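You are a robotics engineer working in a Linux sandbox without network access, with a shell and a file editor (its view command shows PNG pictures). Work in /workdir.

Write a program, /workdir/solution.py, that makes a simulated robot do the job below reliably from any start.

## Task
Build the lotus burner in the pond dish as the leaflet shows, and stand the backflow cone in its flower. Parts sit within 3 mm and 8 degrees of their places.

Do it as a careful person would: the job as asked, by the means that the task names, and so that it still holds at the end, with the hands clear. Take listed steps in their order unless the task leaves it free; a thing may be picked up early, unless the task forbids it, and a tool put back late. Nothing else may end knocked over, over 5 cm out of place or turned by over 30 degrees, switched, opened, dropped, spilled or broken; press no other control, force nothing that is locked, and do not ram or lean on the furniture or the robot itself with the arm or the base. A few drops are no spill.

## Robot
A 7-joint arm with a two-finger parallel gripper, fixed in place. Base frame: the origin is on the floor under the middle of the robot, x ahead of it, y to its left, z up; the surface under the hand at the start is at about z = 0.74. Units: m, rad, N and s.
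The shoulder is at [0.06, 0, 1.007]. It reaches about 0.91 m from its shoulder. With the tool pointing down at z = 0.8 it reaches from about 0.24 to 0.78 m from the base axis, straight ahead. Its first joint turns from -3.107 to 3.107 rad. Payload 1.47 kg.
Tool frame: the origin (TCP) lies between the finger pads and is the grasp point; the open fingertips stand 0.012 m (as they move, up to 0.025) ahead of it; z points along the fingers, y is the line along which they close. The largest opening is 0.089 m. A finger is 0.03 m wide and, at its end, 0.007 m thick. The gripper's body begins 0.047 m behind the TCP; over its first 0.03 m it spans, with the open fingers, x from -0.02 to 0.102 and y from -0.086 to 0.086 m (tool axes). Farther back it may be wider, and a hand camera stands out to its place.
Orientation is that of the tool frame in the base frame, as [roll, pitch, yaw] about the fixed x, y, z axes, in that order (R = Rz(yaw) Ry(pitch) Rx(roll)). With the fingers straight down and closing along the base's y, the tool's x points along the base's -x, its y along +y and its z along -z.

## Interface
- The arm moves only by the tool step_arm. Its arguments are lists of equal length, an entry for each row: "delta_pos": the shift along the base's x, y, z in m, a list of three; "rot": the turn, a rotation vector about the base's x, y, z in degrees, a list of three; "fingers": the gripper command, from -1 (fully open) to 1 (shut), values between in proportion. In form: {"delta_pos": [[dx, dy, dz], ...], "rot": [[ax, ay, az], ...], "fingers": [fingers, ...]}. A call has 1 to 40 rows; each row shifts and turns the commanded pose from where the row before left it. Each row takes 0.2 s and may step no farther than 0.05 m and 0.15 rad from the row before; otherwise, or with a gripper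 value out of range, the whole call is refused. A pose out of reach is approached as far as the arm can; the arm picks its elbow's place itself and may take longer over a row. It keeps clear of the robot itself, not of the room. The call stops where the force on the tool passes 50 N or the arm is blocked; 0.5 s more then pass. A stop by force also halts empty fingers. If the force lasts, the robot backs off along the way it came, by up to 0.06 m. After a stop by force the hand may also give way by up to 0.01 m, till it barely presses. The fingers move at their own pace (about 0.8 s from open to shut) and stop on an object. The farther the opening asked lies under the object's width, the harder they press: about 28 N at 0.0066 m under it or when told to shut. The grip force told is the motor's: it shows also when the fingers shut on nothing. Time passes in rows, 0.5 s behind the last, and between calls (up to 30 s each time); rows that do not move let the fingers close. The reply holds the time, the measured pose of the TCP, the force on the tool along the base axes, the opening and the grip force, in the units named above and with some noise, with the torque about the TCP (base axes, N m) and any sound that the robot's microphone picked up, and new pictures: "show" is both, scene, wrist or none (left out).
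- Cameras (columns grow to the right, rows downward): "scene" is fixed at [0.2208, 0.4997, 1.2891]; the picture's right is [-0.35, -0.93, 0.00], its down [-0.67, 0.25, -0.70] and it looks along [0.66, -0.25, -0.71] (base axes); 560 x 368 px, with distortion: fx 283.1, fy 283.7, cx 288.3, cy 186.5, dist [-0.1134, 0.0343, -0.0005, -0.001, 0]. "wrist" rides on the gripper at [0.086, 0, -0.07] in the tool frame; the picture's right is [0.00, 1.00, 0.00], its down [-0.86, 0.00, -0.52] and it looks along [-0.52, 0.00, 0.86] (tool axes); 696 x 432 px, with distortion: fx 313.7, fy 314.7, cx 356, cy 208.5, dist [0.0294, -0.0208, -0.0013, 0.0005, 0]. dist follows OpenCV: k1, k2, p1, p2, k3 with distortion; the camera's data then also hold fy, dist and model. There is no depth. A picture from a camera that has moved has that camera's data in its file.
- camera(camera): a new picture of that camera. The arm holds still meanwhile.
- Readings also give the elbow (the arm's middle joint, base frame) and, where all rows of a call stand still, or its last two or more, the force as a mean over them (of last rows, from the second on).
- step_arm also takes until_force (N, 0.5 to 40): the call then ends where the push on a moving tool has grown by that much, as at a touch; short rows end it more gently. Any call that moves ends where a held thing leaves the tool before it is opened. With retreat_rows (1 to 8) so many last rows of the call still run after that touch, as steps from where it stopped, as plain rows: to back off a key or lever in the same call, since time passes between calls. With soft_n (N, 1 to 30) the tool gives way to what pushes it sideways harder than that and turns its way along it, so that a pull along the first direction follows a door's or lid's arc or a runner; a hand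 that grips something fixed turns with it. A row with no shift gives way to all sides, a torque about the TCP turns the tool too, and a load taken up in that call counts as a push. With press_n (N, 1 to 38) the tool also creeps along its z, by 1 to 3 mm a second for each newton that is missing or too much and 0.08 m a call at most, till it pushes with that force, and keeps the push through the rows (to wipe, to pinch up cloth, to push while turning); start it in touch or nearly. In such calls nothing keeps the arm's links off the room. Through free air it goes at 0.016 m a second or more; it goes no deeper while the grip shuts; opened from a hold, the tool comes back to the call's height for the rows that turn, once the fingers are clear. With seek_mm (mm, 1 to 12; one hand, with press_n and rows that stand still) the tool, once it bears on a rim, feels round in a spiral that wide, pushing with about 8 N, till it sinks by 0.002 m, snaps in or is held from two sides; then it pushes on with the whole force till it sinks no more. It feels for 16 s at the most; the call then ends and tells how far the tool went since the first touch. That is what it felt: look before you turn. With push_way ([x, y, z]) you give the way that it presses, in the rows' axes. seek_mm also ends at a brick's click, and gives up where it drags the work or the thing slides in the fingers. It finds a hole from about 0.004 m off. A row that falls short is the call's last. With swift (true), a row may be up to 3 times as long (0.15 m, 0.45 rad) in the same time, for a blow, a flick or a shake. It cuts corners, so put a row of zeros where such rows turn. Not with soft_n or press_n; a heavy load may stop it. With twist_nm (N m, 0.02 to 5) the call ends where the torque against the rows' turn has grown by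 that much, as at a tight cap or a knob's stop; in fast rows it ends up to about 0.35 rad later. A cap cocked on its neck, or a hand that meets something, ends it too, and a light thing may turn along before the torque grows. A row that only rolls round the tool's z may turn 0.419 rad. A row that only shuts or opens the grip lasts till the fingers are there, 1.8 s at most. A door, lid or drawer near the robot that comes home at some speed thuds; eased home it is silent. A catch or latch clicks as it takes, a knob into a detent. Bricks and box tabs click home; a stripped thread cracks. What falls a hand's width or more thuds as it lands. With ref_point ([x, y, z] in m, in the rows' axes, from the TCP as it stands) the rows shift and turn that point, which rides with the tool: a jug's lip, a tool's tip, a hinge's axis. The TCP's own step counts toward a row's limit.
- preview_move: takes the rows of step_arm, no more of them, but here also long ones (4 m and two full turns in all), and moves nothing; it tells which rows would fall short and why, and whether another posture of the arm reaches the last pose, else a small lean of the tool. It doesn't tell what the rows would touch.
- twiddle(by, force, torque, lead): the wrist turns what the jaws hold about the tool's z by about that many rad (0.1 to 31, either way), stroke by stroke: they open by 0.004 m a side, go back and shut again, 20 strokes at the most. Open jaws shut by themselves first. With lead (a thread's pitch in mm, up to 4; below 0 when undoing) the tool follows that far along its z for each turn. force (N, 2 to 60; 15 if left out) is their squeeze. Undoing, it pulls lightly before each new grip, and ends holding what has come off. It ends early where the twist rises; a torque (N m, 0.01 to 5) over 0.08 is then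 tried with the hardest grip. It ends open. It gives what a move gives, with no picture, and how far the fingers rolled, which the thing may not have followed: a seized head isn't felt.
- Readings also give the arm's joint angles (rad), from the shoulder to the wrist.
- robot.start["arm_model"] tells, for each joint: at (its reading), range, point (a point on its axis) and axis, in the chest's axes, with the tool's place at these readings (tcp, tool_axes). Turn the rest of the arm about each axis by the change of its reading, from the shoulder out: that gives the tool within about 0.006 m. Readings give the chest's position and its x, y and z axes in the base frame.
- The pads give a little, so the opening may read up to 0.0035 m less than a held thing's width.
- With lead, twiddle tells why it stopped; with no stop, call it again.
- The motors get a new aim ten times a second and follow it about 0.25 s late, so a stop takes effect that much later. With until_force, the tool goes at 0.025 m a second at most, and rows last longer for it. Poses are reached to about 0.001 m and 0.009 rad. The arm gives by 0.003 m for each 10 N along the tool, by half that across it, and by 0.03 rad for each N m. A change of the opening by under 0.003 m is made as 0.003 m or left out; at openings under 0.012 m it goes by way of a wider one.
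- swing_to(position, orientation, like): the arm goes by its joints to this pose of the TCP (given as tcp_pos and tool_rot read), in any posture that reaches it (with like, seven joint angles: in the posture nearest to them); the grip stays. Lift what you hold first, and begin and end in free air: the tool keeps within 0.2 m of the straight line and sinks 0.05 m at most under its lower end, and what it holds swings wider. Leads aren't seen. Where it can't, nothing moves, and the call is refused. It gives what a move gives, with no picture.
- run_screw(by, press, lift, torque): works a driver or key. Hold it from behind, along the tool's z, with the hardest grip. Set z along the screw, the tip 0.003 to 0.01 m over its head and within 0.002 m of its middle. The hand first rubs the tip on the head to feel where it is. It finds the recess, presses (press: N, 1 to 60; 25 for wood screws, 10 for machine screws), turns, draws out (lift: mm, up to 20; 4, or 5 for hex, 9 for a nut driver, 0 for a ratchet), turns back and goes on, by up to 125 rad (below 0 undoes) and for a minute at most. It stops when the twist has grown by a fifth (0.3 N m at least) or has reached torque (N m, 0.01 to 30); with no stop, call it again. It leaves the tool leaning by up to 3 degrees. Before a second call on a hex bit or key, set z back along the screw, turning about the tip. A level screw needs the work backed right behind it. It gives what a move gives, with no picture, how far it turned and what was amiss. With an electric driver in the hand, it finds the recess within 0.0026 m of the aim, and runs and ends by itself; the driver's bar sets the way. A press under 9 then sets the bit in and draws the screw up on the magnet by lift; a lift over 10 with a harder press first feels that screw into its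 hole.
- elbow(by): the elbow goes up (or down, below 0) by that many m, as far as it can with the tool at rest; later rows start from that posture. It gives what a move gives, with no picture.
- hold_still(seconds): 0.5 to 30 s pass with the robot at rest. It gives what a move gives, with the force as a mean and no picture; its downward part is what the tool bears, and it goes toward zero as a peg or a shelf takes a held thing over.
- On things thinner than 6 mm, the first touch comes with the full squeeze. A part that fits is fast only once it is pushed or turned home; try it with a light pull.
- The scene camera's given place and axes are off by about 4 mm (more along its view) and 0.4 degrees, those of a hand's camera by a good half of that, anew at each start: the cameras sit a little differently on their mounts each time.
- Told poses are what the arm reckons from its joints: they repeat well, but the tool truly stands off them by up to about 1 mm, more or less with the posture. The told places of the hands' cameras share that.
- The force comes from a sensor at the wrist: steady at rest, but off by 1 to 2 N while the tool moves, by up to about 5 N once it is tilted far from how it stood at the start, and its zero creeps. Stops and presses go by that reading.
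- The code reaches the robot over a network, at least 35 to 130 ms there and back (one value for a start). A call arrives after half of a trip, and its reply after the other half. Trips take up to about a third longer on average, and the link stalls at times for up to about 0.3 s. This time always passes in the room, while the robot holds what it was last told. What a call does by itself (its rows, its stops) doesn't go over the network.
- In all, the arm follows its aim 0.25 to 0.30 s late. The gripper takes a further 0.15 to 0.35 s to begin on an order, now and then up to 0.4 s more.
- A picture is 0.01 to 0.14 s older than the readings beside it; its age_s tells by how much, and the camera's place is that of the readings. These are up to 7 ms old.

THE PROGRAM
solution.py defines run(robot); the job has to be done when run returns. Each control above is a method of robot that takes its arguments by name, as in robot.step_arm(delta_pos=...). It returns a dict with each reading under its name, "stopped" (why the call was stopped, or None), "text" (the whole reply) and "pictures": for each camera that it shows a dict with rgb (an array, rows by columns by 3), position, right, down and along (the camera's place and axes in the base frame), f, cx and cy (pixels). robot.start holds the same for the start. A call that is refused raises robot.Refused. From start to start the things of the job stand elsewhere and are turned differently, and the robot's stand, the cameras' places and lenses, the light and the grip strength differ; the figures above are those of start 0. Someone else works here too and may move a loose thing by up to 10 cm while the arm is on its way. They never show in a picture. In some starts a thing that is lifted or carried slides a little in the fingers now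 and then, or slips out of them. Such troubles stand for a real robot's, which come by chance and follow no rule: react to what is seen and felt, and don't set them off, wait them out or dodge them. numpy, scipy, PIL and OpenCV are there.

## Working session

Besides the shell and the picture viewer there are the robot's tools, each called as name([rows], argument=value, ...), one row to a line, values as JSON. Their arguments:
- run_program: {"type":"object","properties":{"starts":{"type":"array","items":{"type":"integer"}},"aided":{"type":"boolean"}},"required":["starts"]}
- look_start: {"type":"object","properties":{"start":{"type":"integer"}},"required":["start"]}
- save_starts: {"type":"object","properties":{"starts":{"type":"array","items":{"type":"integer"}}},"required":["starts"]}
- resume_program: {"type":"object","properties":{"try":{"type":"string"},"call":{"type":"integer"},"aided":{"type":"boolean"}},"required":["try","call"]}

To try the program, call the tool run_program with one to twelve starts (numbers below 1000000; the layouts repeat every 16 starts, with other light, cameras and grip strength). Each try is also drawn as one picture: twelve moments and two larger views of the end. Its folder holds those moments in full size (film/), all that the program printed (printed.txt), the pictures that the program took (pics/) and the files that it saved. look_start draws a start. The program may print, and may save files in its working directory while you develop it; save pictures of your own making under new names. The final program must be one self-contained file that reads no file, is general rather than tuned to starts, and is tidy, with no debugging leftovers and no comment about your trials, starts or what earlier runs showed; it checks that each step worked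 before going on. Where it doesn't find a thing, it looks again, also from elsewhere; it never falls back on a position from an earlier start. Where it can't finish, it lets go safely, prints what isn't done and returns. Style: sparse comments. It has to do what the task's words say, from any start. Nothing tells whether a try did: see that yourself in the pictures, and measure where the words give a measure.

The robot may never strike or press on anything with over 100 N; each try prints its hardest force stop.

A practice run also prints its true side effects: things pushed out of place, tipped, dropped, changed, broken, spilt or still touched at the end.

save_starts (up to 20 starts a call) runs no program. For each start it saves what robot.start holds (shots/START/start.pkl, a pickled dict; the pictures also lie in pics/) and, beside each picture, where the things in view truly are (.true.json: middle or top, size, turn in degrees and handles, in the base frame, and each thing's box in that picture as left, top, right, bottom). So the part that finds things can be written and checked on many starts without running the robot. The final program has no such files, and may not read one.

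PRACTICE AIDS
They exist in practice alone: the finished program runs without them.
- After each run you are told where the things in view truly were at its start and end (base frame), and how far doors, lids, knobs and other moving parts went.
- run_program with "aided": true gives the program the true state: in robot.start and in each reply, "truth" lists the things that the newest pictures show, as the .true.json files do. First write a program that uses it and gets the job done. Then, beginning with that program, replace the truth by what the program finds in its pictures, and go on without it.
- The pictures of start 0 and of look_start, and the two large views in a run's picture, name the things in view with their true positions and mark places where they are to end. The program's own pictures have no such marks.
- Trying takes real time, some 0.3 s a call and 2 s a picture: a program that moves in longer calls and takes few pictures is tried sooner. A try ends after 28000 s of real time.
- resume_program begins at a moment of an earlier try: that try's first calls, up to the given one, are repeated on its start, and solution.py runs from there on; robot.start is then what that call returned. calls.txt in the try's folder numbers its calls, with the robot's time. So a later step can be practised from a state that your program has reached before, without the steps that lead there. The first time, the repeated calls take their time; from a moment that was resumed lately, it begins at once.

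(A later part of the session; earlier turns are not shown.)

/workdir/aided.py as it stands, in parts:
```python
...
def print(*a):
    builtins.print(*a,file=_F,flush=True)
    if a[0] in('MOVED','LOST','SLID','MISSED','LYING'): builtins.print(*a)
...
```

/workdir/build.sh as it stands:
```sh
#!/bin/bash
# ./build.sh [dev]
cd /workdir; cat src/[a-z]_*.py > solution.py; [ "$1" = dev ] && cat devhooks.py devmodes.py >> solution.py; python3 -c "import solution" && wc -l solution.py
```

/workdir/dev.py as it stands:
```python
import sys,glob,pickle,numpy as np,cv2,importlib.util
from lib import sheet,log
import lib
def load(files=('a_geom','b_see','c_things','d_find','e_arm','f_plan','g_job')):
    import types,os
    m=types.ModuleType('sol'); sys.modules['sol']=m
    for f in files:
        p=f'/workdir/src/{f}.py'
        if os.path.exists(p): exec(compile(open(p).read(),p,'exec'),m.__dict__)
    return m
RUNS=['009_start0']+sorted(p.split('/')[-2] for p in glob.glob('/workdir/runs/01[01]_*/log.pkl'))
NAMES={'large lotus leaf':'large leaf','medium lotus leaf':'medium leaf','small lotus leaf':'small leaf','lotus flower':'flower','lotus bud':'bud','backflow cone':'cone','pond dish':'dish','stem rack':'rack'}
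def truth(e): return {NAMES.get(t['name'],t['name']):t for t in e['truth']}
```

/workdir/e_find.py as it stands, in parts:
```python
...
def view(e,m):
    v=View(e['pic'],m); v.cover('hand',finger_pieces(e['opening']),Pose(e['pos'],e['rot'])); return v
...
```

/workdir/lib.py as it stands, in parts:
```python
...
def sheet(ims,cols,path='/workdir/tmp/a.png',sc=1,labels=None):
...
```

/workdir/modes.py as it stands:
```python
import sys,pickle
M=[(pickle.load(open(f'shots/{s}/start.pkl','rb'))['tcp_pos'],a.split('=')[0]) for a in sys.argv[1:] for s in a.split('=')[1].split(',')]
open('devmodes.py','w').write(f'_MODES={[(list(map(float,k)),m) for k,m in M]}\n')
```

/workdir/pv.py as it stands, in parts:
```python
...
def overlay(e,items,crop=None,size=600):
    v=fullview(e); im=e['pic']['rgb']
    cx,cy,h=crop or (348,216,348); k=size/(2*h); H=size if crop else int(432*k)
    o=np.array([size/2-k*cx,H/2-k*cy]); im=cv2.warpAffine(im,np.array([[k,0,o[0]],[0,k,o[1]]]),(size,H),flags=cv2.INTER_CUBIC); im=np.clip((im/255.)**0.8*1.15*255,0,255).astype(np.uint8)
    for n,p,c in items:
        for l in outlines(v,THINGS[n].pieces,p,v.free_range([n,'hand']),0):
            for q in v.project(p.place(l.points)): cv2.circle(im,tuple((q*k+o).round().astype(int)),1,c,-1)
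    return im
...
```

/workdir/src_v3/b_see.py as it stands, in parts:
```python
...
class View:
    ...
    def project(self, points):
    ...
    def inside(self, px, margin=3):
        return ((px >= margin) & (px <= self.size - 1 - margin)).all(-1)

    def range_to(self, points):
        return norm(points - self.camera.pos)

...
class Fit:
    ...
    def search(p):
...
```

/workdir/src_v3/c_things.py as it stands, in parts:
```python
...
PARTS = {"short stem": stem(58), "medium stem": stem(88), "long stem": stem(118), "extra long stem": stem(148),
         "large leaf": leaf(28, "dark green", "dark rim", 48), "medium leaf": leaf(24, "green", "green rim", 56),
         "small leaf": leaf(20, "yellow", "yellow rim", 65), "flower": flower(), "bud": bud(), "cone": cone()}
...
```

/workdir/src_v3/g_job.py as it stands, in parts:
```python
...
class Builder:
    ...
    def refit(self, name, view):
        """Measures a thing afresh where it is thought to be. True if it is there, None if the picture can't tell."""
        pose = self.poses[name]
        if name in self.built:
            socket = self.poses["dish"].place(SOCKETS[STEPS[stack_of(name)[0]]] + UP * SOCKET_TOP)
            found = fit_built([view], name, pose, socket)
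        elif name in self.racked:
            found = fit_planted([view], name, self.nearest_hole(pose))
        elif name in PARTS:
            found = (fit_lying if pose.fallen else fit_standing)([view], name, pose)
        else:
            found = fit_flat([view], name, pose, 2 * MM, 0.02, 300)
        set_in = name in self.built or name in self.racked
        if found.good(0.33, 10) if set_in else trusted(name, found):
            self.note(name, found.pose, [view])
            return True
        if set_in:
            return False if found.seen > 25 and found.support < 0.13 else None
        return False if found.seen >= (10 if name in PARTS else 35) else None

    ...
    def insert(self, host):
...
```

```bash
cd /workdir && python3 - <<'E'
from e_find import *
L=log('019_start116'); last=None
for i,e in enumerate(L):
    T=truth(e)
    if 'flower' in T:
        s=(np.round(T['flower']['centre'],3).tolist(),T['flower']['tilt'])
        if s!=last: print(i,round(e['t']),e['held'],s,np.round(e['pos'],3))
        last=s
E
sed -n '/^ 21[0-9] /,/^ 262 /p' runs/019_start116/trace.txt | grep -v "swing\|text" | cut -c1-130 | head -70
```

```text
0 11 None ([0.675, -0.142, 0.758], 0) [0.52 0.38 1.06]
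63 414 None ([0.582, -0.126, 0.755], 69) [ 0.674 -0.141  0.808]
68 444 flower ([0.72, 0.108, 0.978], 7) [0.714 0.122 0.996]
69 450 flower ([0.708, 0.132, 0.931], 5) [0.701 0.146 0.95 ]
70 456 flower ([0.708, 0.134, 0.912], 4) [0.702 0.148 0.931]
71 462 None ([0.708, 0.132, 0.912], 0) [0.702 0.147 0.996]
77 503 bud ([0.708, 0.131, 0.912], 0) [0.656 0.115 0.84 ]
84 547 cone ([0.709, 0.132, 0.912], 0) [0.713 0.129 0.961]
85 556 None ([0.708, 0.132, 0.912], 0) [0.712 0.13  1.026]
 210  391.1     PIC 59
 210  391.1     fit_held extra long stem sup 0.67 seen 132 err[0.4 -0.6 -0.0] tilt 0.2/0
 210  391.1     fit_flat dish sup 0.73 seen 69 err[0.2 0.2 0.0] tilt 0.0/0
 213  396.6     gone_home [708.4 132.7 760.0]
 214  397.5      PIC 60
 214  397.5      fit_held extra long stem sup 0.63 seen 101 err[0.1 -0.8 0.0] tilt 0.0/0
 214  397.5      -> True
 214  397.5     -> (True, '[0.0 -0.7 0.0]')
 214  397.5   let_go [708.4 132.7 760.0] 
 218  404.6   PIC 61
 218  404.6   fit_built extra long stem sup 0.57 seen 45 err[0.7 -0.4 -0.0] tilt 0.2/0
 218  404.6  add flower
 218  404.6   take flower [708.4 132.7 894.0]
 221  409.0    PIC 62
 221  409.0    fit_standing cone sup 0.83 seen 25 err[0.6 -0.3 0.1] tilt 0.0/0
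 221  409.0    fit_standing flower sup 0.72 seen 104 err[0.6 -0.4 0.7] tilt 0.0/0
 224  413.8    PIC 63
 224  413.8    fit_standing flower sup 0.05 seen 132 err[95.0 -16.5 3.7] tilt 0.0/69 BAD
 228  418.1    PIC 64
 228  418.1    fit_standing cone sup 0.82 seen 24 err[0.4 -0.5 0.1] tilt 0.0/0
 228  418.1    fit_standing flower sup 0.04 seen 104 err[92.7 -16.5 3.7] tilt 0.0/69 BAD
 228  418.1    find_again flower 
 228  418.1     find_loose flower sup 0.46 seen 62 err[-0.2 0.7 0.5] tilt 70.1/69
 232  425.0    PIC 65
 232  425.0    fit_standing cone sup 0.77 seen 44 err[0.3 -0.2 0.1] tilt 0.0/0
 232  425.0    fit_lying flower sup 0.53 seen 76 err[0.4 0.5 0.7] tilt 71.1/69
 234  428.2    PIC 66
 234  428.2    fit_lying flower sup 0.51 seen 95 err[-0.2 0.4 0.7] tilt 71.7/69
 236  431.8    PIC 67
 236  431.8    fit_lying flower sup 0.39 seen 129 err[-0.4 0.5 0.3] tilt 70.9/69
 236  431.8    grasp flower
 236  431.8     forget flower
 237  433.9     -> (0.0413, 'lean -66')
 239  437.3   set_on extra long stem
 244  443.7    PIC 68
 244  443.7    fit_held flower sup 0.28 seen 129 err[0.2 -1.3 0.6] tilt 3.9/7
 244  443.7    fit_flat dish sup 0.00 seen 0 err[-0.3 0.6 -0.1] tilt 0.0/0
 244  443.7    fit_built extra long stem sup 0.68 seen 28 err[0.3 -0.3 0.2] tilt 0.4/0
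 245  446.1    insert extra long stem
 247  449.9     PIC 69
 247  449.9     fit_held flower sup 0.25 seen 129 err[0.1 -0.7 1.4] tilt 0.4/5
 247  449.9     fit_flat dish sup 0.00 seen 0 err[-0.4 0.6 -0.3] tilt 0.0/0
 247  449.9     fit_built extra long stem sup 0.49 seen 124 err[-0.2 0.0 -0.3] tilt 0.6/0
 249  454.7     gone_home [708.2 133.1 894.0]
 250  455.6      PIC 70
 250  455.6      fit_held flower sup 0.25 seen 118 err[-0.3 -0.6 0.9] tilt 0.3/4
 250  455.6      -> True
 250  455.6     -> (True, '[0.3 0.8 0.9]')
 250  455.6   let_go [708.4 132.7 894.0] 
 255  462.5   PIC 71
 255  462.5   fit_built flower sup 0.46 seen 131 err[-0.6 0.9 1.2] tilt 0.4/0
 255  462.5  add bud
 255  462.5   take bud [660.1 119.7 760.0]
 261  472.8    PIC 72
 261  472.8    fit_standing bud sup 0.68 seen 88 err[-1.2 0.6 0.1] tilt 0.0/0
 263  475.6    PIC 73
 263  475.6    fit_standing bud sup 0.66 seen 99 err[-1.1 0.1 0.2] tilt 0.0/0
 265  479.3    PIC 74
 265  479.3    fit_standing bud sup 0.52 seen 135 err[-0.8 -0.4 0.0] tilt 0.0/0
 265  479.3    grasp bud
 265  479.3     forget bud
 266  480.8     -> (0.0215, 'lean -24')
 268  484.2   set_on 4
 270  487.3    PIC 75
 270  487.3    fit_held bud sup 0.62 seen 134 err[-0.3 -0.2 -0.1] tilt 0.5/0
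 270  487.3    fit_flat dish sup 0.82 seen 63 err[0.7 0.3 -0.6] tilt 0.0/0
 271  488.5    insert 4
 273  497.2     PIC 76
 273  497.2     fit_held bud sup 0.56 seen 135 err[0.7 0.3 0.5] tilt 0.2/1
 273  497.2     fit_flat dish sup 0.78 seen 206 err[0.5 0.1 -0.6] tilt 0.0/0
```

```bash
cd /workdir && grep -n "False" runs/019_start123/trace.txt | head; sed -n '/^  5[0-9] /,/^  9[0-9] /p' runs/019_start123/trace.txt | grep -v "swing" | cut -c1-170 | head -60
```

```text
93:  61  113.5      -> False
103:  66  119.9      -> False
113:  71  126.1      -> False
123:  76  132.3      -> False
133:  82  139.5      -> False
143:  87  145.8      -> False
  50   96.1     -> (0.0576, 'lean 32')
  52   99.4   set_on short stem
  55  103.7    PIC 15
  55  103.7    fit_held large leaf sup 0.70 seen 110 err[0.4 0.4 -0.0] tilt 0.3/0
  55  103.7    fit_standing flower sup 0.74 seen 7 err[0.2 0.7 0.4] tilt 0.0/0
  55  103.7    fit_flat dish sup 0.71 seen 203 err[0.4 1.5 0.0] tilt 0.0/0
  55  103.7    fit_built short stem sup 0.58 seen 11 err[1.1 2.3 -0.1] tilt 1.8/0 BAD
  56  105.9    insert short stem
  58  109.4     PIC 16
  58  109.4     fit_held large leaf sup 0.68 seen 110 err[-0.4 -0.2 0.3] tilt 0.4/1
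  58  109.4     fit_standing flower sup 0.00 seen 0 err[-0.7 -0.3 0.3] tilt 0.0/0
  58  109.4     fit_flat dish sup 0.67 seen 201 err[0.1 1.5 -0.1] tilt 0.0/0
  58  109.4     fit_built short stem sup 0.00 seen 0 err[0.8 2.3 -0.2] tilt 1.8/0
  60  112.7     text ['stopped in row 7: the force on the tool changed by'] [625.7 102.9 854.8] open 0.0576 F [0.1, 0.7, 1.2]
  60  112.7     gone_home [628.7 108.0 804.0]
  61  113.5      PIC 17
  61  113.5      fit_bearing large leaf sup 0.68 seen 110 err[-0.3 0.2 -0.0] tilt 2.1/1
  61  113.5      -> False
  63  115.7     PIC 18
  63  115.7     fit_held large leaf sup 0.68 seen 110 err[-0.5 0.1 -0.6] tilt 1.9/1
  63  115.7     fit_standing flower sup 0.00 seen 0 err[-0.7 -0.6 0.4] tilt 0.0/0
  63  115.7     fit_flat dish sup 0.67 seen 198 err[0.0 1.0 0.0] tilt 0.0/0
  63  115.7     fit_built short stem sup 0.00 seen 0 err[0.7 1.8 -0.1] tilt 1.8/0
  65  119.0     text ['stopped in row 8: the force on the tool changed by'] [625.8 102.5 854.9] open 0.0576 F [0.0, 0.6, 1.5]
  65  119.0     gone_home [628.6 108.0 804.0]
  66  119.9      PIC 19
  66  119.9      fit_bearing large leaf sup 0.68 seen 110 err[-0.5 -0.6 -0.2] tilt 1.4/1
  66  119.9      -> False
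  68  122.0     PIC 20
  68  122.0     fit_held large leaf sup 0.68 seen 110 err[-0.3 -0.5 -0.7] tilt 1.5/1
  68  122.0     fit_standing flower sup 0.00 seen 0 err[-0.7 -0.9 0.4] tilt 0.0/0
  68  122.0     fit_flat dish sup 0.66 seen 193 err[0.6 1.2 0.0] tilt 0.0/0
  68  122.0     fit_built short stem sup 0.00 seen 0 err[1.4 2.0 -0.1] tilt 1.8/0
  70  125.3     text ['stopped in row 7: the force on the tool changed by'] [624.5 102.5 854.9] open 0.0576 F [0.0, 0.8, 1.5]
  70  125.3     gone_home [628.9 108.1 804.0]
  71  126.1      PIC 21
  71  126.1      fit_bearing large leaf sup 0.68 seen 110 err[0.2 0.2 -0.9] tilt 0.4/1
  71  126.1      -> False
  73  128.3     PIC 22
  73  128.3     fit_held large leaf sup 0.69 seen 110 err[0.2 0.3 -0.7] tilt 0.2/1
  73  128.3     fit_standing flower sup 0.00 seen 0 err[-0.5 -0.9 0.6] tilt 0.0/0
  73  128.3     fit_flat dish sup 0.67 seen 188 err[0.1 1.0 0.1] tilt 0.0/0
  73  128.3     fit_built short stem sup 0.00 seen 0 err[0.8 1.9 0.0] tilt 1.8/0
  75  131.4     text ['stopped in row 7: the force on the tool changed by'] [627.0 102.7 854.9] open 0.0576 F [-0.1, 0.7, 1.5]
  75  131.4     gone_home [628.5 108.3 804.0]
  76  132.3      PIC 23
  76  132.3      fit_bearing large leaf sup 0.67 seen 110 err[0.2 -0.1 0.0] tilt 1.2/1
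  76  132.3      -> False
  78  134.4     PIC 24
  78  134.4     fit_held large leaf sup 0.68 seen 110 err[-0.4 0.2 -0.4] tilt 1.2/1
  78  134.4     fit_standing flower sup 0.00 seen 0 err[-0.6 -1.0 0.6] tilt 0.0/0
  78  134.4     fit_flat dish sup 0.67 seen 187 err[0.1 0.9 0.1] tilt 0.0/0
  78  134.4     fit_built short stem sup 0.00 seen 0 err[0.8 1.7 0.0] tilt 1.8/0
  81  138.7     text ['stopped in row 7: the force on the tool changed by'] [625.5 103.7 854.7] open 0.0576 F [0.3, 0.7, 1.3]
  81  138.7     gone_home [628.6 108.2 804.0]
  82  139.5      PIC 25
  82  139.5      fit_bearing large leaf sup 0.68 seen 110 err[0.2 -0.6 -0.9] tilt 0.9/0
  82  139.5      -> False
  84  141.7     PIC 26
  84  141.7     fit_held large leaf sup 0.69 seen 110 err[0.1 -0.5 -0.5] tilt 1.0/0
```

```bash
cd /workdir && python3 - <<'E'
import re,glob,numpy as np
R=[]
for f in glob.glob('runs/01[579]_start*/trace.txt'):
    dish=None
    for l in open(f):
        m=re.search(r'fit_flat dish sup (\S+) seen (\S+) err\[(.*?)\]',l)
        if m and float(m[2])>35: dish=np.array(m[3].split(),float)
        m=re.search(r'fit_built (.*stem) sup (\S+) seen (\S+) err\[(.*?)\] tilt (\S+)/(\d+)',l)
        if m and float(m[2])>=.33 and float(m[3])>=10 and int(m[6])<10:
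            e=np.array(m[4].split(),float); R.append((m[1],float(m[2]),float(m[3]),np.hypot(*e[:2]),float(m[5]),int(m[6])))
for n in('short stem','medium stem','long stem','extra long stem'):
    for lo,hi in((10,15),(15,22),(22,35),(35,60),(60,300)):
        a=np.array([r[3:] for r in R if r[0]==n and lo<=r[2]<hi])
        if len(a): print(n.ljust(16),lo,hi,len(a),'err med/max',np.round([np.median(a[:,0]),a[:,0].max()],1),'fit tilt med/max',np.round([np.median(a[:,1]),a[:,1].max()],1),'true tilt>0:',int((a[:,2]>0).sum()),a[:,2].max())
E
for r in 119 120 122 115; do python3 - <<E
from e_find import *
L=log('019_start$r'); last={}
for i,e in enumerate(L):
    for n,t in truth(e).items():
        if n in PARTS and n!=e['held'] and t['tilt']>15:
            s=(np.round(t['centre'],3).tolist(),t['tilt'])
            if s!=last.get(n): print($r,i,round(e['t']),n,s)
            last[n]=s
E
done
```

```text
short stem       10 15 1 err med/max [2.5 2.5] fit tilt med/max [1.8 1.8] true tilt>0: 0 0.0
short stem       15 22 1 err med/max [0.2 0.2] fit tilt med/max [0.5 0.5] true tilt>0: 0 0.0
short stem       22 35 6 err med/max [0.8 0.9] fit tilt med/max [0.5 0.9] true tilt>0: 0 0.0
short stem       35 60 53 err med/max [0.4 1.5] fit tilt med/max [0.4 1. ] true tilt>0: 0 0.0
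short stem       60 300 9 err med/max [0.8 1.7] fit tilt med/max [0.4 0.6] true tilt>0: 0 0.0
medium stem      10 15 2 err med/max [0.6 0.7] fit tilt med/max [0.6 0.7] true tilt>0: 0 0.0
medium stem      22 35 2 err med/max [0.7 0.8] fit tilt med/max [0.5 0.7] true tilt>0: 0 0.0
medium stem      35 60 34 err med/max [0.6 1.3] fit tilt med/max [0.2 0.5] true tilt>0: 0 0.0
medium stem      60 300 29 err med/max [0.4 5.6] fit tilt med/max [0.1 0.5] true tilt>0: 0 0.0
long stem        35 60 15 err med/max [0.4 1.3] fit tilt med/max [0.2 0.4] true tilt>0: 0 0.0
long stem        60 300 50 err med/max [0.5 1.9] fit tilt med/max [0.2 0.7] true tilt>0: 3 1.0
extra long stem  22 35 2 err med/max [0.4 0.4] fit tilt med/max [0.4 0.5] true tilt>0: 1 1.0
extra long stem  35 60 12 err med/max [0.6 1.1] fit tilt med/max [0.2 0.5] true tilt>0: 2 1.0
extra long stem  60 300 47 err med/max [0.5 1.1] fit tilt med/max [0.2 0.6] true tilt>0: 3 1.0
119 67 424 bud ([0.504, 0.203, 0.749], 84)
120 77 474 bud ([0.734, 0.256, 0.749], 84)
122 80 496 cone ([0.45, 0.015, 0.746], 94)
115 50 311 long stem ([0.542, 0.335, 0.746], 90)
```

```bash
cd /workdir && python3 - <<'E'
from pv import *
ims=[];lab=[]
for r,n in((113,'short stem'),(114,'medium stem'),(118,'small leaf'),(120,'bud'),(121,'large leaf'),(123,'flower')):
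    L=log(f'019_start{r}'); c=[]
    for i,e in enumerate(L[-25:]):
        t=truth(e).get(n)
        if t and t['tilt']>15:
            v=view(e,None); p=np.array(t['centre']); px=v.project(p)
            if v.inside(px,40): c.append((v.range_to(p),len(L)-25+i,px,t))
    d,i,px,t=min(c,key=lambda x:x[0]); ims.append(overlay(L[i],[],(px[0],px[1],0.075/d*314),400)); lab.append(f"{r} {i} tilt {t['tilt']} z {t['centre'][2]:.3f}")
sheet(ims,3,'tmp/a.png',1,lab)
E
```

```text
Traceback (most recent call last):
  File "<stdin>", line 10, in <module>
ValueError: min() iterable argument is empty
```

View /workdir/tmp/a.png

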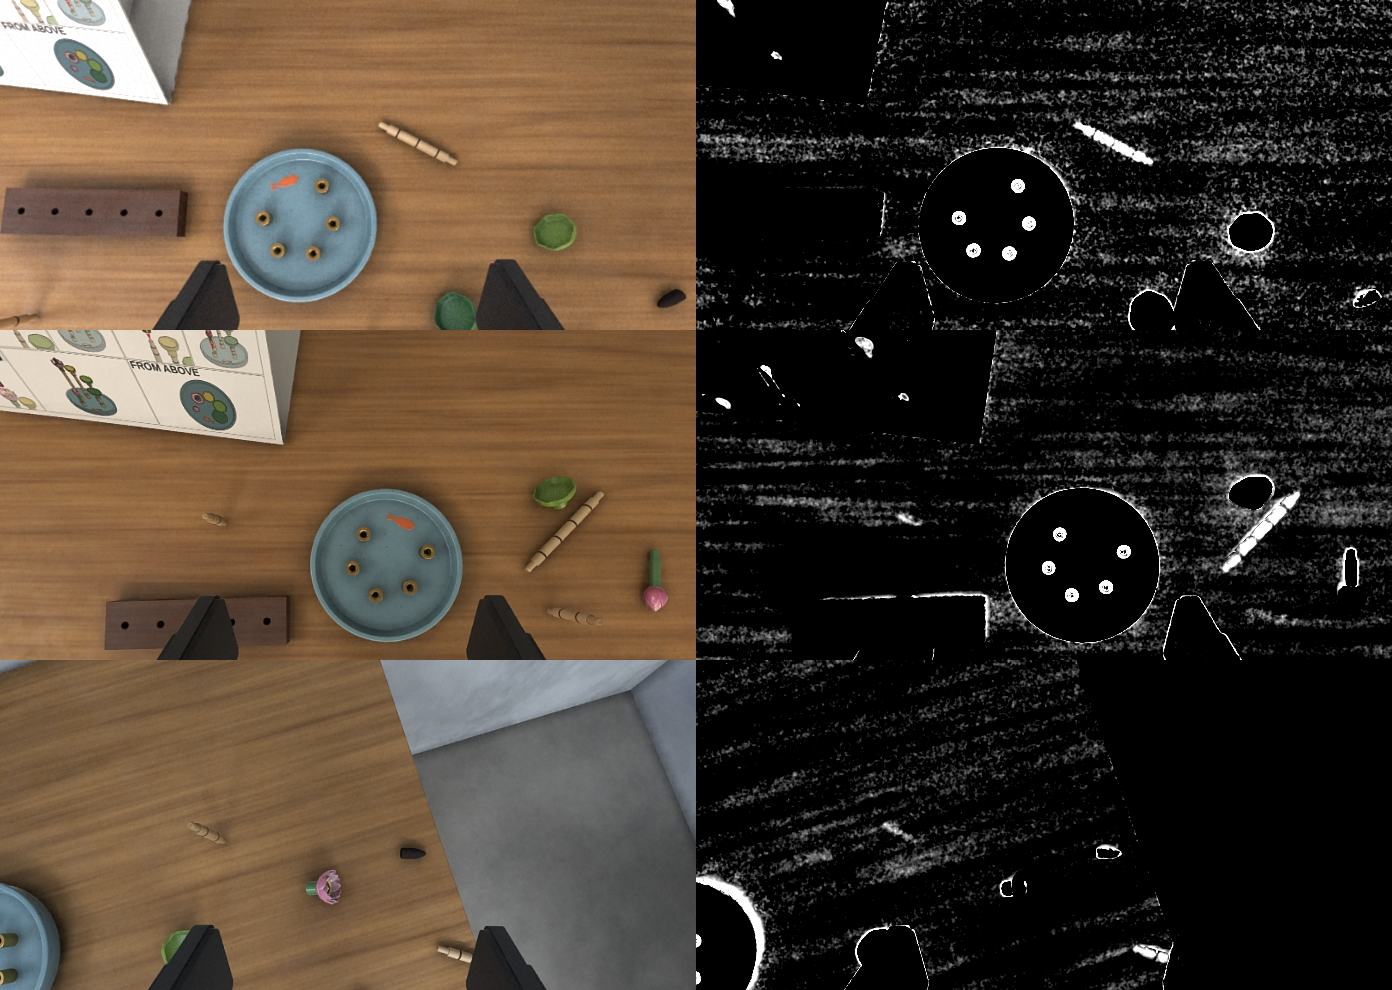

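```bash
cd /workdir && cat > tmp/fall.py <<'E'
import sys; sys.path.insert(0,'/workdir')
from pv import *
ims=[];lab=[]
for r,n in((113,'short stem'),(114,'medium stem'),(118,'small leaf'),(120,'bud'),(121,'large leaf'),(123,'flower')):
    L=log(f'019_start{r}'); c=[]
    for i,e in enumerate(L):
        t=truth(e).get(n)
        if t and t['tilt']>15:
            v=view(e,None); p=np.array(t['centre']); px=v.project(p)
            if v.inside(px,40): c.append((v.range_to(p),i,px,t))
    d,i,px,t=min(c[3:] or c,key=lambda x:x[0]); ims.append(overlay(L[i],[],(px[0],px[1],0.085/d*314),400)); lab.append(f"{r} {i} tilt {t['tilt']} z {t['centre'][2]:.3f}")
sheet(ims,3,'tmp/a.png',1,lab)
E
rm tmp/a.png; python3 tmp/fall.py
```

```text
Traceback (most recent call last):
  File "/workdir/tmp/fall.py", line 11, in <module>
    d,i,px,t=min(c[3:] or c,key=lambda x:x[0]); ims.append(overlay(L[i],[],(px[0],px[1],0.085/d*314),400)); lab.append(f"{r} {i} tilt {t['tilt']} z {t['centre'][2]:.3f}")
             ~~~^^^^^^^^^^^^^^^^^^^^^^^^^^^^^^
ValueError: min() iterable argument is empty
```

View /workdir/tmp/a.png

```text
The path /workdir/tmp/a.png does not exist. Please provide a valid path.
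```

```bash
cd /workdir && python3 - <<'E'
from e_find import *
for r,n in((113,'short stem'),(114,'medium stem'),(118,'small leaf'),(120,'bud'),(121,'large leaf'),(123,'flower')):
    L=log(f'019_start{r}'); last=None
    for i,e in enumerate(L):
        t=truth(e).get(n)
        if t and e['held']!=n:
            s=(np.round(t['centre'],3).tolist(),t['tilt'])
            if s!=last: print(r,i,n,s)
            last=s
E
sed -i "s/t\['tilt'\]>15:/t['tilt']>15 or t and n in('small leaf','flower') and i>len(L)-12:/" tmp/fall.py; python3 tmp/fall.py
```

```text
113 0 short stem ([0.572, 0.454, 0.775], 0)
113 9 short stem ([0.621, 0.16, 0.779], 87)
114 0 medium stem ([0.482, 0.354, 0.79], 0)
114 30 medium stem ([0.529, 0.357, 0.76], 112)
118 0 small leaf ([0.515, 0.199, 0.754], 0)
118 50 small leaf ([0.691, 0.092, 0.773], 5)
120 0 bud ([0.73, 0.292, 0.78], 0)
120 77 bud ([0.734, 0.256, 0.749], 84)
121 0 large leaf ([0.715, -0.278, 0.754], 0)
121 16 large leaf ([0.574, -0.01, 0.777], 64)
123 0 flower ([0.657, -0.014, 0.758], 0)
123 76 flower ([0.616, 0.146, 0.774], 180)
```

View /workdir/tmp/a.png

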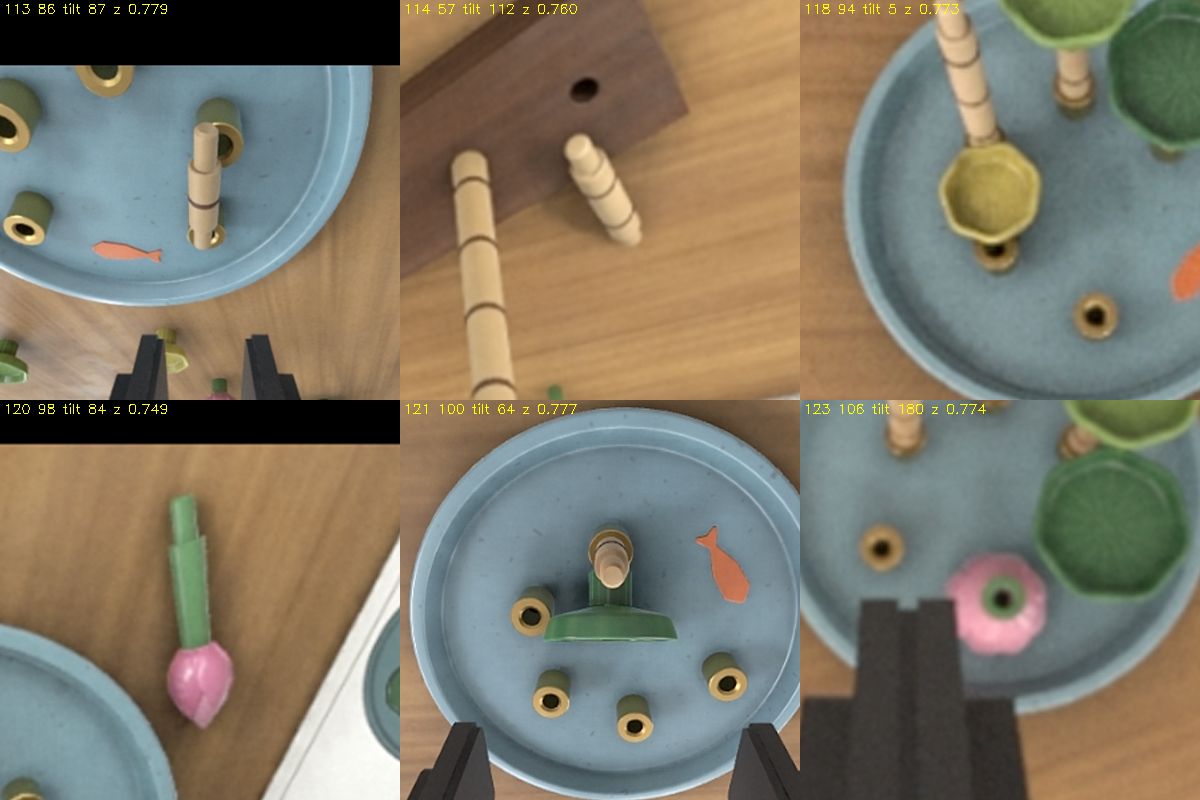

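```bash
cd /workdir && sed -i 's/if found.good(0.33, 10) if set_in else trusted(name, found):/if found.good(0.33, 18 if name in STEMS else 10) if set_in else trusted(name, found):/' src/g_job.py && python3 modes.py && ./build.sh dev
```

```text
1607 solution.py
```

run_program(starts=[124,125,126,127,128,129,130,131,132,133,134,135], aided=true)

```text
start 124: the program ran to its end; ended at 473 s after 278 calls; force stops 0; side effects: none; picture: runs/020_start124/film.png
truly, at the start (base frame, m): pond dish middle [0.601, 0.122, 0.757], turned 133.0 degrees; short stem middle [0.615, 0.351, 0.775], turned -91.0 degrees; large lotus leaf middle [0.715, -0.121, 0.754], turned 100.0 degrees; medium stem middle [0.617, 0.486, 0.79], turned -91.0 degrees; medium lotus leaf middle [0.497, -0.109, 0.754], turned -84.0 degrees; long stem middle [0.614, 0.306, 0.805], turned -91.0 degrees; small lotus leaf middle [0.787, 0.097, 0.754], turned -166.0 degrees; extra long stem middle [0.616, 0.441, 0.82], turned -91.0 degrees; lotus flower middle [0.617, -0.144, 0.758], turned -159.0 degrees; lotus bud middle [0.703, 0.304, 0.78], turned -79.0 degrees; backflow cone middle [0.717, -0.182, 0.757], turned -19.0 degrees
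truly, at the end (base frame, m): pond dish middle [0.601, 0.122, 0.757], turned 133.0 degrees; large lotus leaf middle [0.607, 0.169, 0.818], turned 157.0 degrees; medium stem middle [0.567, 0.149, 0.804], turned -101.0 degrees; medium lotus leaf middle [0.567, 0.149, 0.848], turned -54.0 degrees; long stem middle [0.563, 0.105, 0.819], turned -48.0 degrees; small lotus leaf middle [0.563, 0.105, 0.878], turned -162.0 degrees; extra long stem middle [0.6, 0.081, 0.834], turned -166.0 degrees; lotus flower middle [0.6, 0.08, 0.912], turned -136.0 degrees; lotus bud middle [0.648, 0.095, 0.8], turned 25.0 degrees; backflow cone middle [0.6, 0.08, 0.933], turned 0.0 degrees; stem rack middle [0.616, 0.397, 0.75], turned -91.0 degrees
The lotus burner is built and the cone stands in its flower.

start 125: the program ran to its end; ended at 470 s after 280 calls; force stops 0; side effects: none; picture: runs/020_start125/film.png
truly, at the start (base frame, m): pond dish middle [0.628, 0.215, 0.757], turned -84.0 degrees; short stem middle [0.532, 0.467, 0.775], turned -97.0 degrees; large lotus leaf middle [0.459, 0.013, 0.754], turned 91.0 degrees; medium stem middle [0.548, 0.601, 0.79], turned -97.0 degrees; medium lotus leaf middle [0.643, -0.083, 0.754], turned 99.0 degrees; long stem middle [0.527, 0.423, 0.805], turned -97.0 degrees; small lotus leaf middle [0.756, -0.066, 0.754], turned 79.0 degrees; extra long stem middle [0.543, 0.557, 0.82], turned -97.0 degrees; lotus flower middle [0.543, 0.001, 0.758], turned -107.0 degrees; lotus bud middle [0.46, 0.282, 0.78], turned 85.0 degrees; backflow cone middle [0.573, -0.058, 0.757], turned -12.0 degrees
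truly, at the end (base frame, m): pond dish middle [0.628, 0.215, 0.757], turned -84.0 degrees; short stem middle [0.596, 0.182, 0.789], turned -137.0 degrees; large lotus leaf middle [0.595, 0.181, 0.818], turned 108.0 degrees; medium stem middle [0.64, 0.173, 0.804], turned -164.0 degrees; medium lotus leaf middle [0.64, 0.173, 0.848], turned 124.0 degrees; small lotus leaf middle [0.669, 0.207, 0.878], turned 94.0 degrees; extra long stem middle [0.654, 0.248, 0.834], turned -48.0 degrees; lotus flower middle [0.654, 0.248, 0.912], turned -83.0 degrees; lotus bud middle [0.607, 0.265, 0.8], turned -148.0 degrees; backflow cone middle [0.654, 0.248, 0.933], turned 16.0 degrees; stem rack middle [0.537, 0.512, 0.75], turned -97.0 degrees
The lotus burner is built and the cone stands in its flower.

start 126: the program ran to its end; ended at 495 s after 285 calls; force stops 0; side effects: none; picture: runs/020_start126/film.png
truly, at the start (base frame, m): pond dish middle [0.619, 0.218, 0.757], turned -85.0 degrees; short stem middle [0.559, 0.427, 0.775], turned -114.0 degrees; large lotus leaf middle [0.424, 0.173, 0.754], turned -45.0 degrees; medium stem middle [0.613, 0.55, 0.79], turned -114.0 degrees; medium lotus leaf middle [0.675, -0.003, 0.754], turned 5.0 degrees; long stem middle [0.54, 0.385, 0.805], turned -114.0 degrees; small lotus leaf middle [0.578, -0.021, 0.754], turned 103.0 degrees; extra long stem middle [0.595, 0.509, 0.82], turned -114.0 degrees; lotus flower middle [0.62, -0.101, 0.758], turned 37.0 degrees; lotus bud middle [0.563, 0.636, 0.78], turned -177.0 degrees; backflow cone middle [0.726, -0.091, 0.757], turned -72.0 degrees
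truly, at the end (base frame, m): pond dish middle [0.619, 0.218, 0.757], turned -85.0 degrees; large lotus leaf middle [0.585, 0.185, 0.818], turned -51.0 degrees; medium lotus leaf middle [0.629, 0.175, 0.848], turned 22.0 degrees; long stem middle [0.66, 0.209, 0.819], turned 1.0 degrees; small lotus leaf middle [0.66, 0.209, 0.878], turned 124.0 degrees; extra long stem middle [0.645, 0.251, 0.834], turned -45.0 degrees; lotus flower middle [0.645, 0.251, 0.912], turned 70.0 degrees; lotus bud middle [0.598, 0.269, 0.8], turned 144.0 degrees; backflow cone middle [0.645, 0.251, 0.933], turned -40.0 degrees; stem rack middle [0.577, 0.468, 0.75], turned -114.0 degrees
The lotus burner is built and the cone stands in its flower.

start 127: the program ran to its end; ended at 441 s after 262 calls; force stops 0; side effects: none; picture: runs/020_start127/film.png
truly, at the start (base frame, m): pond dish middle [0.585, 0.011, 0.757], turned 88.0 degrees; short stem middle [0.511, 0.209, 0.775], turned -89.0 degrees; large lotus leaf middle [0.416, -0.076, 0.754], turned -111.0 degrees; medium stem middle [0.507, 0.344, 0.79], turned -89.0 degrees; medium lotus leaf middle [0.733, -0.162, 0.754], turned 139.0 degrees; long stem middle [0.512, 0.164, 0.805], turned -89.0 degrees; small lotus leaf middle [0.747, -0.055, 0.754], turned -87.0 degrees; extra long stem middle [0.508, 0.299, 0.82], turned -89.0 degrees; lotus flower middle [0.41, -0.293, 0.758], turned 95.0 degrees; lotus bud middle [0.722, 0.095, 0.78], turned 147.0 degrees; backflow cone middle [0.653, -0.199, 0.757], turned 110.0 degrees; stem rack middle [0.51, 0.254, 0.75], turned -89.0 degrees
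truly, at the end (base frame, m): pond dish middle [0.585, 0.011, 0.757], turned 88.0 degrees; short stem middle [0.622, 0.04, 0.789], turned -21.0 degrees; large lotus leaf middle [0.622, 0.04, 0.818], turned -98.0 degrees; medium stem middle [0.579, 0.055, 0.804], turned 165.0 degrees; medium lotus leaf middle [0.579, 0.055, 0.848], turned 159.0 degrees; long stem middle [0.545, 0.026, 0.819], turned -75.0 degrees; small lotus leaf middle [0.546, 0.026, 0.878], turned -79.0 degrees; extra long stem middle [0.555, -0.018, 0.834], turned 161.0 degrees; lotus flower middle [0.555, -0.018, 0.912], turned 133.0 degrees; lotus bud middle [0.6, -0.041, 0.8], turned -151.0 degrees; backflow cone middle [0.555, -0.019, 0.933], turned 125.0 degrees; stem rack middle [0.509, 0.254, 0.75], turned -89.0 degrees
The lotus burner is built and the cone stands in its flower.

start 128: the program ran to its end; ended at 487 s after 268 calls; force stops 0; side effects: none; picture: runs/020_start128/film.png
truly, at the start (base frame, m): pond dish middle [0.53, 0.152, 0.757], turned 91.0 degrees; short stem middle [0.544, 0.402, 0.775], turned -54.0 degrees; large lotus leaf middle [0.402, -0.033, 0.754], turned 168.0 degrees; medium stem middle [0.464, 0.512, 0.79], turned -54.0 degrees; medium lotus leaf middle [0.716, -0.103, 0.754], turned -54.0 degrees; long stem middle [0.57, 0.366, 0.805], turned -54.0 degrees; small lotus leaf middle [0.765, -0.291, 0.754], turned 76.0 degrees; extra long stem middle [0.491, 0.475, 0.82], turned -54.0 degrees; lotus flower middle [0.65, -0.007, 0.758], turned 71.0 degrees; lotus bud middle [0.66, 0.245, 0.78], turned -69.0 degrees; backflow cone middle [0.469, -0.007, 0.757], turned -136.0 degrees
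truly, at the end (base frame, m): pond dish middle [0.53, 0.152, 0.757], turned 91.0 degrees; short stem middle [0.566, 0.182, 0.789], turned -133.0 degrees; large lotus leaf middle [0.565, 0.182, 0.818], turned -167.0 degrees; medium stem middle [0.523, 0.195, 0.804], turned -53.0 degrees; medium lotus leaf middle [0.522, 0.194, 0.848], turned -24.0 degrees; long stem middle [0.49, 0.164, 0.819], turned -54.0 degrees; small lotus leaf middle [0.49, 0.164, 0.878], turned 121.0 degrees; extra long stem middle [0.502, 0.121, 0.834], turned -176.0 degrees; lotus flower middle [0.501, 0.12, 0.912], turned 87.0 degrees; lotus bud middle [0.548, 0.1, 0.8], turned -20.0 degrees; backflow cone middle [0.501, 0.12, 0.933], turned -105.0 degrees; stem rack middle [0.517, 0.439, 0.75], turned -54.0 degrees
The lotus burner is built and the cone stands in its flower.

start 129: the program ran to its end; ended at 507 s after 299 calls; force stops 0; side effects: none; picture: runs/020_start129/film.png
truly, at the start (base frame, m): pond dish middle [0.588, 0.171, 0.757], turned -4.0 degrees; short stem middle [0.572, 0.454, 0.775], turned -109.0 degrees; large lotus leaf middle [0.673, -0.217, 0.754], turned 69.0 degrees; medium stem middle [0.616, 0.582, 0.79], turned -109.0 degrees; medium lotus leaf middle [0.398, 0.018, 0.754], turned -130.0 degrees; long stem middle [0.558, 0.412, 0.805], turned -109.0 degrees; small lotus leaf middle [0.543, -0.003, 0.754], turned 12.0 degrees; extra long stem middle [0.601, 0.539, 0.82], turned -109.0 degrees; lotus flower middle [0.563, -0.119, 0.758], turned -109.0 degrees; lotus bud middle [0.683, 0.43, 0.78], turned -139.0 degrees; backflow cone middle [0.763, -0.127, 0.757], turned 149.0 degrees
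truly, at the end (base frame, m): pond dish middle [0.588, 0.171, 0.757], turned -4.0 degrees; short stem middle [0.615, 0.133, 0.789], turned 148.0 degrees; large lotus leaf middle [0.615, 0.133, 0.818], turned 101.0 degrees; medium stem middle [0.631, 0.175, 0.804], turned 132.0 degrees; medium lotus leaf middle [0.632, 0.176, 0.848], turned -116.0 degrees; long stem middle [0.604, 0.21, 0.819], turned 98.0 degrees; small lotus leaf middle [0.604, 0.209, 0.878], turned 33.0 degrees; extra long stem middle [0.56, 0.202, 0.834], turned -147.0 degrees; lotus flower middle [0.56, 0.202, 0.912], turned -74.0 degrees; lotus bud middle [0.535, 0.158, 0.8], turned -155.0 degrees; backflow cone middle [0.559, 0.201, 0.933], turned -179.0 degrees; stem rack middle [0.587, 0.497, 0.75], turned -109.0 degrees
The lotus burner is built and the cone stands in its flower.

start 130: the program ran to its end; ended at 440 s after 260 calls; force stops 0; side effects: none; picture: runs/020_start130/film.png
truly, at the start (base frame, m): pond dish middle [0.533, -0.01, 0.757], turned 37.0 degrees; short stem middle [0.525, 0.226, 0.775], turned -72.0 degrees; large lotus leaf middle [0.776, -0.072, 0.754], turned -139.0 degrees; medium stem middle [0.482, 0.354, 0.79], turned -72.0 degrees; medium lotus leaf middle [0.544, -0.302, 0.754], turned 152.0 degrees; long stem middle [0.54, 0.183, 0.805], turned -72.0 degrees; small lotus leaf middle [0.761, -0.218, 0.754], turned 13.0 degrees; extra long stem middle [0.497, 0.311, 0.82], turned -72.0 degrees; lotus flower middle [0.662, -0.253, 0.758], turned -65.0 degrees; lotus bud middle [0.664, 0.32, 0.78], turned 115.0 degrees; backflow cone middle [0.569, -0.373, 0.757], turned -16.0 degrees; stem rack middle [0.511, 0.268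, 0.75], turned -72.0 degrees
truly, at the end (base frame, m): pond dish middle [0.533, -0.01, 0.757], turned 37.0 degrees; large lotus leaf middle [0.578, -0.02, 0.818], turned -135.0 degrees; medium stem middle [0.563, 0.022, 0.804], turned -34.0 degrees; medium lotus leaf middle [0.562, 0.022, 0.848], turned -173.0 degrees; small lotus leaf middle [0.519, 0.029, 0.878], turned 33.0 degrees; extra long stem middle [0.491, -0.004, 0.834], turned 133.0 degrees; lotus flower middle [0.491, -0.004, 0.912], turned -43.0 degrees; lotus bud middle [0.501, -0.054, 0.8], turned 110.0 degrees; backflow cone middle [0.491, -0.004, 0.933], turned 21.0 degrees; stem rack middle [0.511, 0.268, 0.75], turned -71.0 degrees
The lotus burner is built and the cone stands in its flower.

start 131: the program ran to its end; ended at 516 s after 291 calls; force stops 0; side effects: none; picture: runs/020_start131/film.png
truly, at the start (base frame, m): pond dish middle [0.589, 0.19, 0.757], turned -147.0 degrees; short stem middle [0.618, 0.423, 0.775], turned -92.0 degrees; large lotus leaf middle [0.522, 0.0, 0.754], turned -18.0 degrees; medium stem middle [0.623, 0.558, 0.79], turned -92.0 degrees; medium lotus leaf middle [0.583, -0.12, 0.754], turned 116.0 degrees; long stem middle [0.616, 0.378, 0.805], turned -92.0 degrees; small lotus leaf middle [0.7, -0.084, 0.754], turned -146.0 degrees; extra long stem middle [0.622, 0.513, 0.82], turned -92.0 degrees; lotus flower middle [0.609, -0.036, 0.758], turned 139.0 degrees; lotus bud middle [0.5, 0.446, 0.78], turned 61.0 degrees; backflow cone middle [0.462, -0.122, 0.757], turned 48.0 degrees; stem rack middle [0.62, 0.468, 0.75], turned -92.0 degrees
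truly, at the end (base frame, m): pond dish middle [0.589, 0.19, 0.757], turned -147.0 degrees; short stem middle [0.544, 0.204, 0.789], turned -1.0 degrees; large lotus leaf middle [0.544, 0.204, 0.818], turned 4.0 degrees; medium stem middle [0.557, 0.161, 0.804], turned 14.0 degrees; medium lotus leaf middle [0.556, 0.161, 0.848], turned 146.0 degrees; long stem middle [0.6, 0.149, 0.819], turned -21.0 degrees; small lotus leaf middle [0.6, 0.149, 0.878], turned -122.0 degrees; extra long stem middle [0.63, 0.182, 0.834], turned -88.0 degrees; lotus flower middle [0.63, 0.183, 0.912], turned 160.0 degrees; lotus bud middle [0.624, 0.232, 0.8], turned -172.0 degrees; backflow cone middle [0.63, 0.183, 0.933], turned 83.0 degrees; stem rack middle [0.62, 0.47, 0.75], turned -92.0 degrees
The lotus burner is built and the cone stands in its flower.

start 132: the program ran to its end; ended at 516 s after 290 calls; force stops 0; side effects: none; picture: runs/020_start132/film.png
truly, at the start (base frame, m): pond dish middle [0.706, 0.09, 0.757], turned -49.0 degrees; short stem middle [0.693, 0.381, 0.775], turned -90.0 degrees; large lotus leaf middle [0.48, 0.133, 0.754], turned 118.0 degrees; medium stem middle [0.692, 0.516, 0.79], turned -90.0 degrees; medium lotus leaf middle [0.605, -0.152, 0.754], turned -180.0 degrees; long stem middle [0.693, 0.336, 0.805], turned -90.0 degrees; small lotus leaf middle [0.683, -0.3, 0.754], turned 40.0 degrees; extra long stem middle [0.692, 0.471, 0.82], turned -90.0 degrees; lotus flower middle [0.675, -0.142, 0.758], turned 94.0 degrees; lotus bud middle [0.469, 0.525, 0.78], turned 145.0 degrees; backflow cone middle [0.627, -0.203, 0.757], turned -168.0 degrees
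truly, at the end (base frame, m): pond dish middle [0.706, 0.09, 0.757], turned -49.0 degrees; short stem middle [0.699, 0.044, 0.789], turned 33.0 degrees; large lotus leaf middle [0.698, 0.044, 0.818], turned 104.0 degrees; medium stem middle [0.74, 0.062, 0.804], turned -110.0 degrees; medium lotus leaf middle [0.74, 0.062, 0.848], turned -145.0 degrees; small lotus leaf middle [0.745, 0.107, 0.878], turned 74.0 degrees; extra long stem middle [0.708, 0.132, 0.834], turned -161.0 degrees; lotus flower middle [0.708, 0.132, 0.912], turned 118.0 degrees; lotus bud middle [0.66, 0.119, 0.8], turned 29.0 degrees; backflow cone middle [0.708, 0.132, 0.933], turned -137.0 degrees
The lotus burner is built and the cone stands in its flower.

start 133: the program ran to its end; ended at 458 s after 268 calls; force stops 0; side effects: none; picture: runs/020_start133/film.png
truly, at the start (base frame, m): pond dish middle [0.492, 0.16, 0.757], turned 148.0 degrees; short stem middle [0.59, 0.39, 0.775], turned -91.0 degrees; large lotus leaf middle [0.6, -0.08, 0.754], turned -114.0 degrees; medium stem middle [0.593, 0.525, 0.79], turned -91.0 degrees; medium lotus leaf middle [0.711, -0.066, 0.754], turned 151.0 degrees; long stem middle [0.589, 0.345, 0.805], turned -91.0 degrees; small lotus leaf middle [0.725, -0.149, 0.754], turned -114.0 degrees; extra long stem middle [0.592, 0.48, 0.82], turned -91.0 degrees; lotus flower middle [0.487, -0.145, 0.758], turned 61.0 degrees; lotus bud middle [0.506, 0.47, 0.78], turned 61.0 degrees; backflow cone middle [0.715, 0.074, 0.757], turned 18.0 degrees
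truly, at the end (base frame, m): pond dish middle [0.492, 0.16, 0.757], turned 148.0 degrees; large lotus leaf middle [0.485, 0.206, 0.818], turned -79.0 degrees; medium stem middle [0.452, 0.177, 0.804], turned -21.0 degrees; medium lotus leaf middle [0.452, 0.177, 0.848], turned -180.0 degrees; small lotus leaf middle [0.459, 0.133, 0.878], turned -83.0 degrees; extra long stem middle [0.502, 0.12, 0.834], turned -149.0 degrees; lotus flower middle [0.502, 0.12, 0.912], turned 94.0 degrees; lotus bud middle [0.544, 0.146, 0.8], turned -29.0 degrees; backflow cone middle [0.502, 0.119, 0.933], turned 26.0 degrees; stem rack middle [0.59, 0.434, 0.75], turned -92.0 degrees
The lotus burner is built and the cone stands in its flower.

start 134: the program ran to its end; ended at 471 s after 286 calls; force stops 0; side effects: none; picture: runs/020_start134/film.png
truly, at the start (base frame, m): pond dish middle [0.697, 0.059, 0.757], turned -8.0 degrees; short stem middle [0.606, 0.328, 0.775], turned -90.0 degrees; large lotus leaf middle [0.643, -0.234, 0.754], turned 82.0 degrees; medium stem middle [0.606, 0.463, 0.79], turned -90.0 degrees; medium lotus leaf middle [0.514, -0.021, 0.754], turned 134.0 degrees; long stem middle [0.605, 0.283, 0.805], turned -90.0 degrees; small lotus leaf middle [0.515, 0.199, 0.754], turned 101.0 degrees; extra long stem middle [0.606, 0.418, 0.82], turned -90.0 degrees; lotus flower middle [0.409, -0.063, 0.758], turned 180.0 degrees; lotus bud middle [0.462, 0.39, 0.78], turned 175.0 degrees; backflow cone middle [0.714, -0.149, 0.757], turned -172.0 degrees; stem rack middle [0.606, 0.373, 0.75], turned -90.0 degrees
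truly, at the end (base frame, m): pond dish middle [0.697, 0.059, 0.757], turned -8.0 degrees; large lotus leaf middle [0.721, 0.02, 0.818], turned 105.0 degrees; medium lotus leaf middle [0.741, 0.06, 0.848], turned -158.0 degrees; long stem middle [0.716, 0.097, 0.819], turned 86.0 degrees; small lotus leaf middle [0.716, 0.097, 0.878], turned 86.0 degrees; extra long stem middle [0.671, 0.092, 0.834], turned -120.0 degrees; lotus flower middle [0.672, 0.092, 0.912], turned -161.0 degrees; lotus bud middle [0.643, 0.05, 0.8], turned 1.0 degrees; backflow cone middle [0.671, 0.092, 0.933], turned -150.0 degrees; stem rack middle [0.606, 0.373, 0.75], turned -90.0 degrees
The lotus burner is built and the cone stands in its flower.

start 135: the program ran to its end; ended at 473 s after 273 calls; force stops 0; side effects: none; picture: runs/020_start135/film.png
truly, at the start (base frame, m): pond dish middle [0.527, -0.009, 0.757], turned 136.0 degrees; short stem middle [0.627, 0.246, 0.775], turned -85.0 degrees; large lotus leaf middle [0.517, -0.42, 0.754], turned -159.0 degrees; medium stem middle [0.616, 0.38, 0.79], turned -85.0 degrees; medium lotus leaf middle [0.634, -0.378, 0.754], turned -102.0 degrees; long stem middle [0.63, 0.201, 0.805], turned -85.0 degrees; small lotus leaf middle [0.771, -0.094, 0.754], turned -81.0 degrees; extra long stem middle [0.619, 0.336, 0.82], turned -85.0 degrees; lotus flower middle [0.662, -0.205, 0.758], turned -108.0 degrees; lotus bud middle [0.468, 0.197, 0.78], turned 102.0 degrees; backflow cone middle [0.582, -0.189, 0.757], turned 172.0 degrees
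truly, at the end (base frame, m): pond dish middle [0.527, -0.009, 0.757], turned 136.0 degrees; large lotus leaf middle [0.531, 0.038, 0.818], turned -112.0 degrees; medium stem middle [0.492, 0.016, 0.804], turned 3.0 degrees; medium lotus leaf middle [0.492, 0.017, 0.848], turned -67.0 degrees; long stem middle [0.49, -0.028, 0.819], turned 162.0 degrees; small lotus leaf middle [0.491, -0.028, 0.878], turned -78.0 degrees; extra long stem middle [0.529, -0.05, 0.834], turned -137.0 degrees; lotus flower middle [0.529, -0.05, 0.912], turned -95.0 degrees; lotus bud middle [0.576, -0.033, 0.8], turned 103.0 degrees; backflow cone middle [0.53, -0.05, 0.933], turned -175.0 degrees; stem rack middle [0.624, 0.29, 0.75], turned -85.0 degrees
The lotus burner is built and the cone stands in its flower.
```

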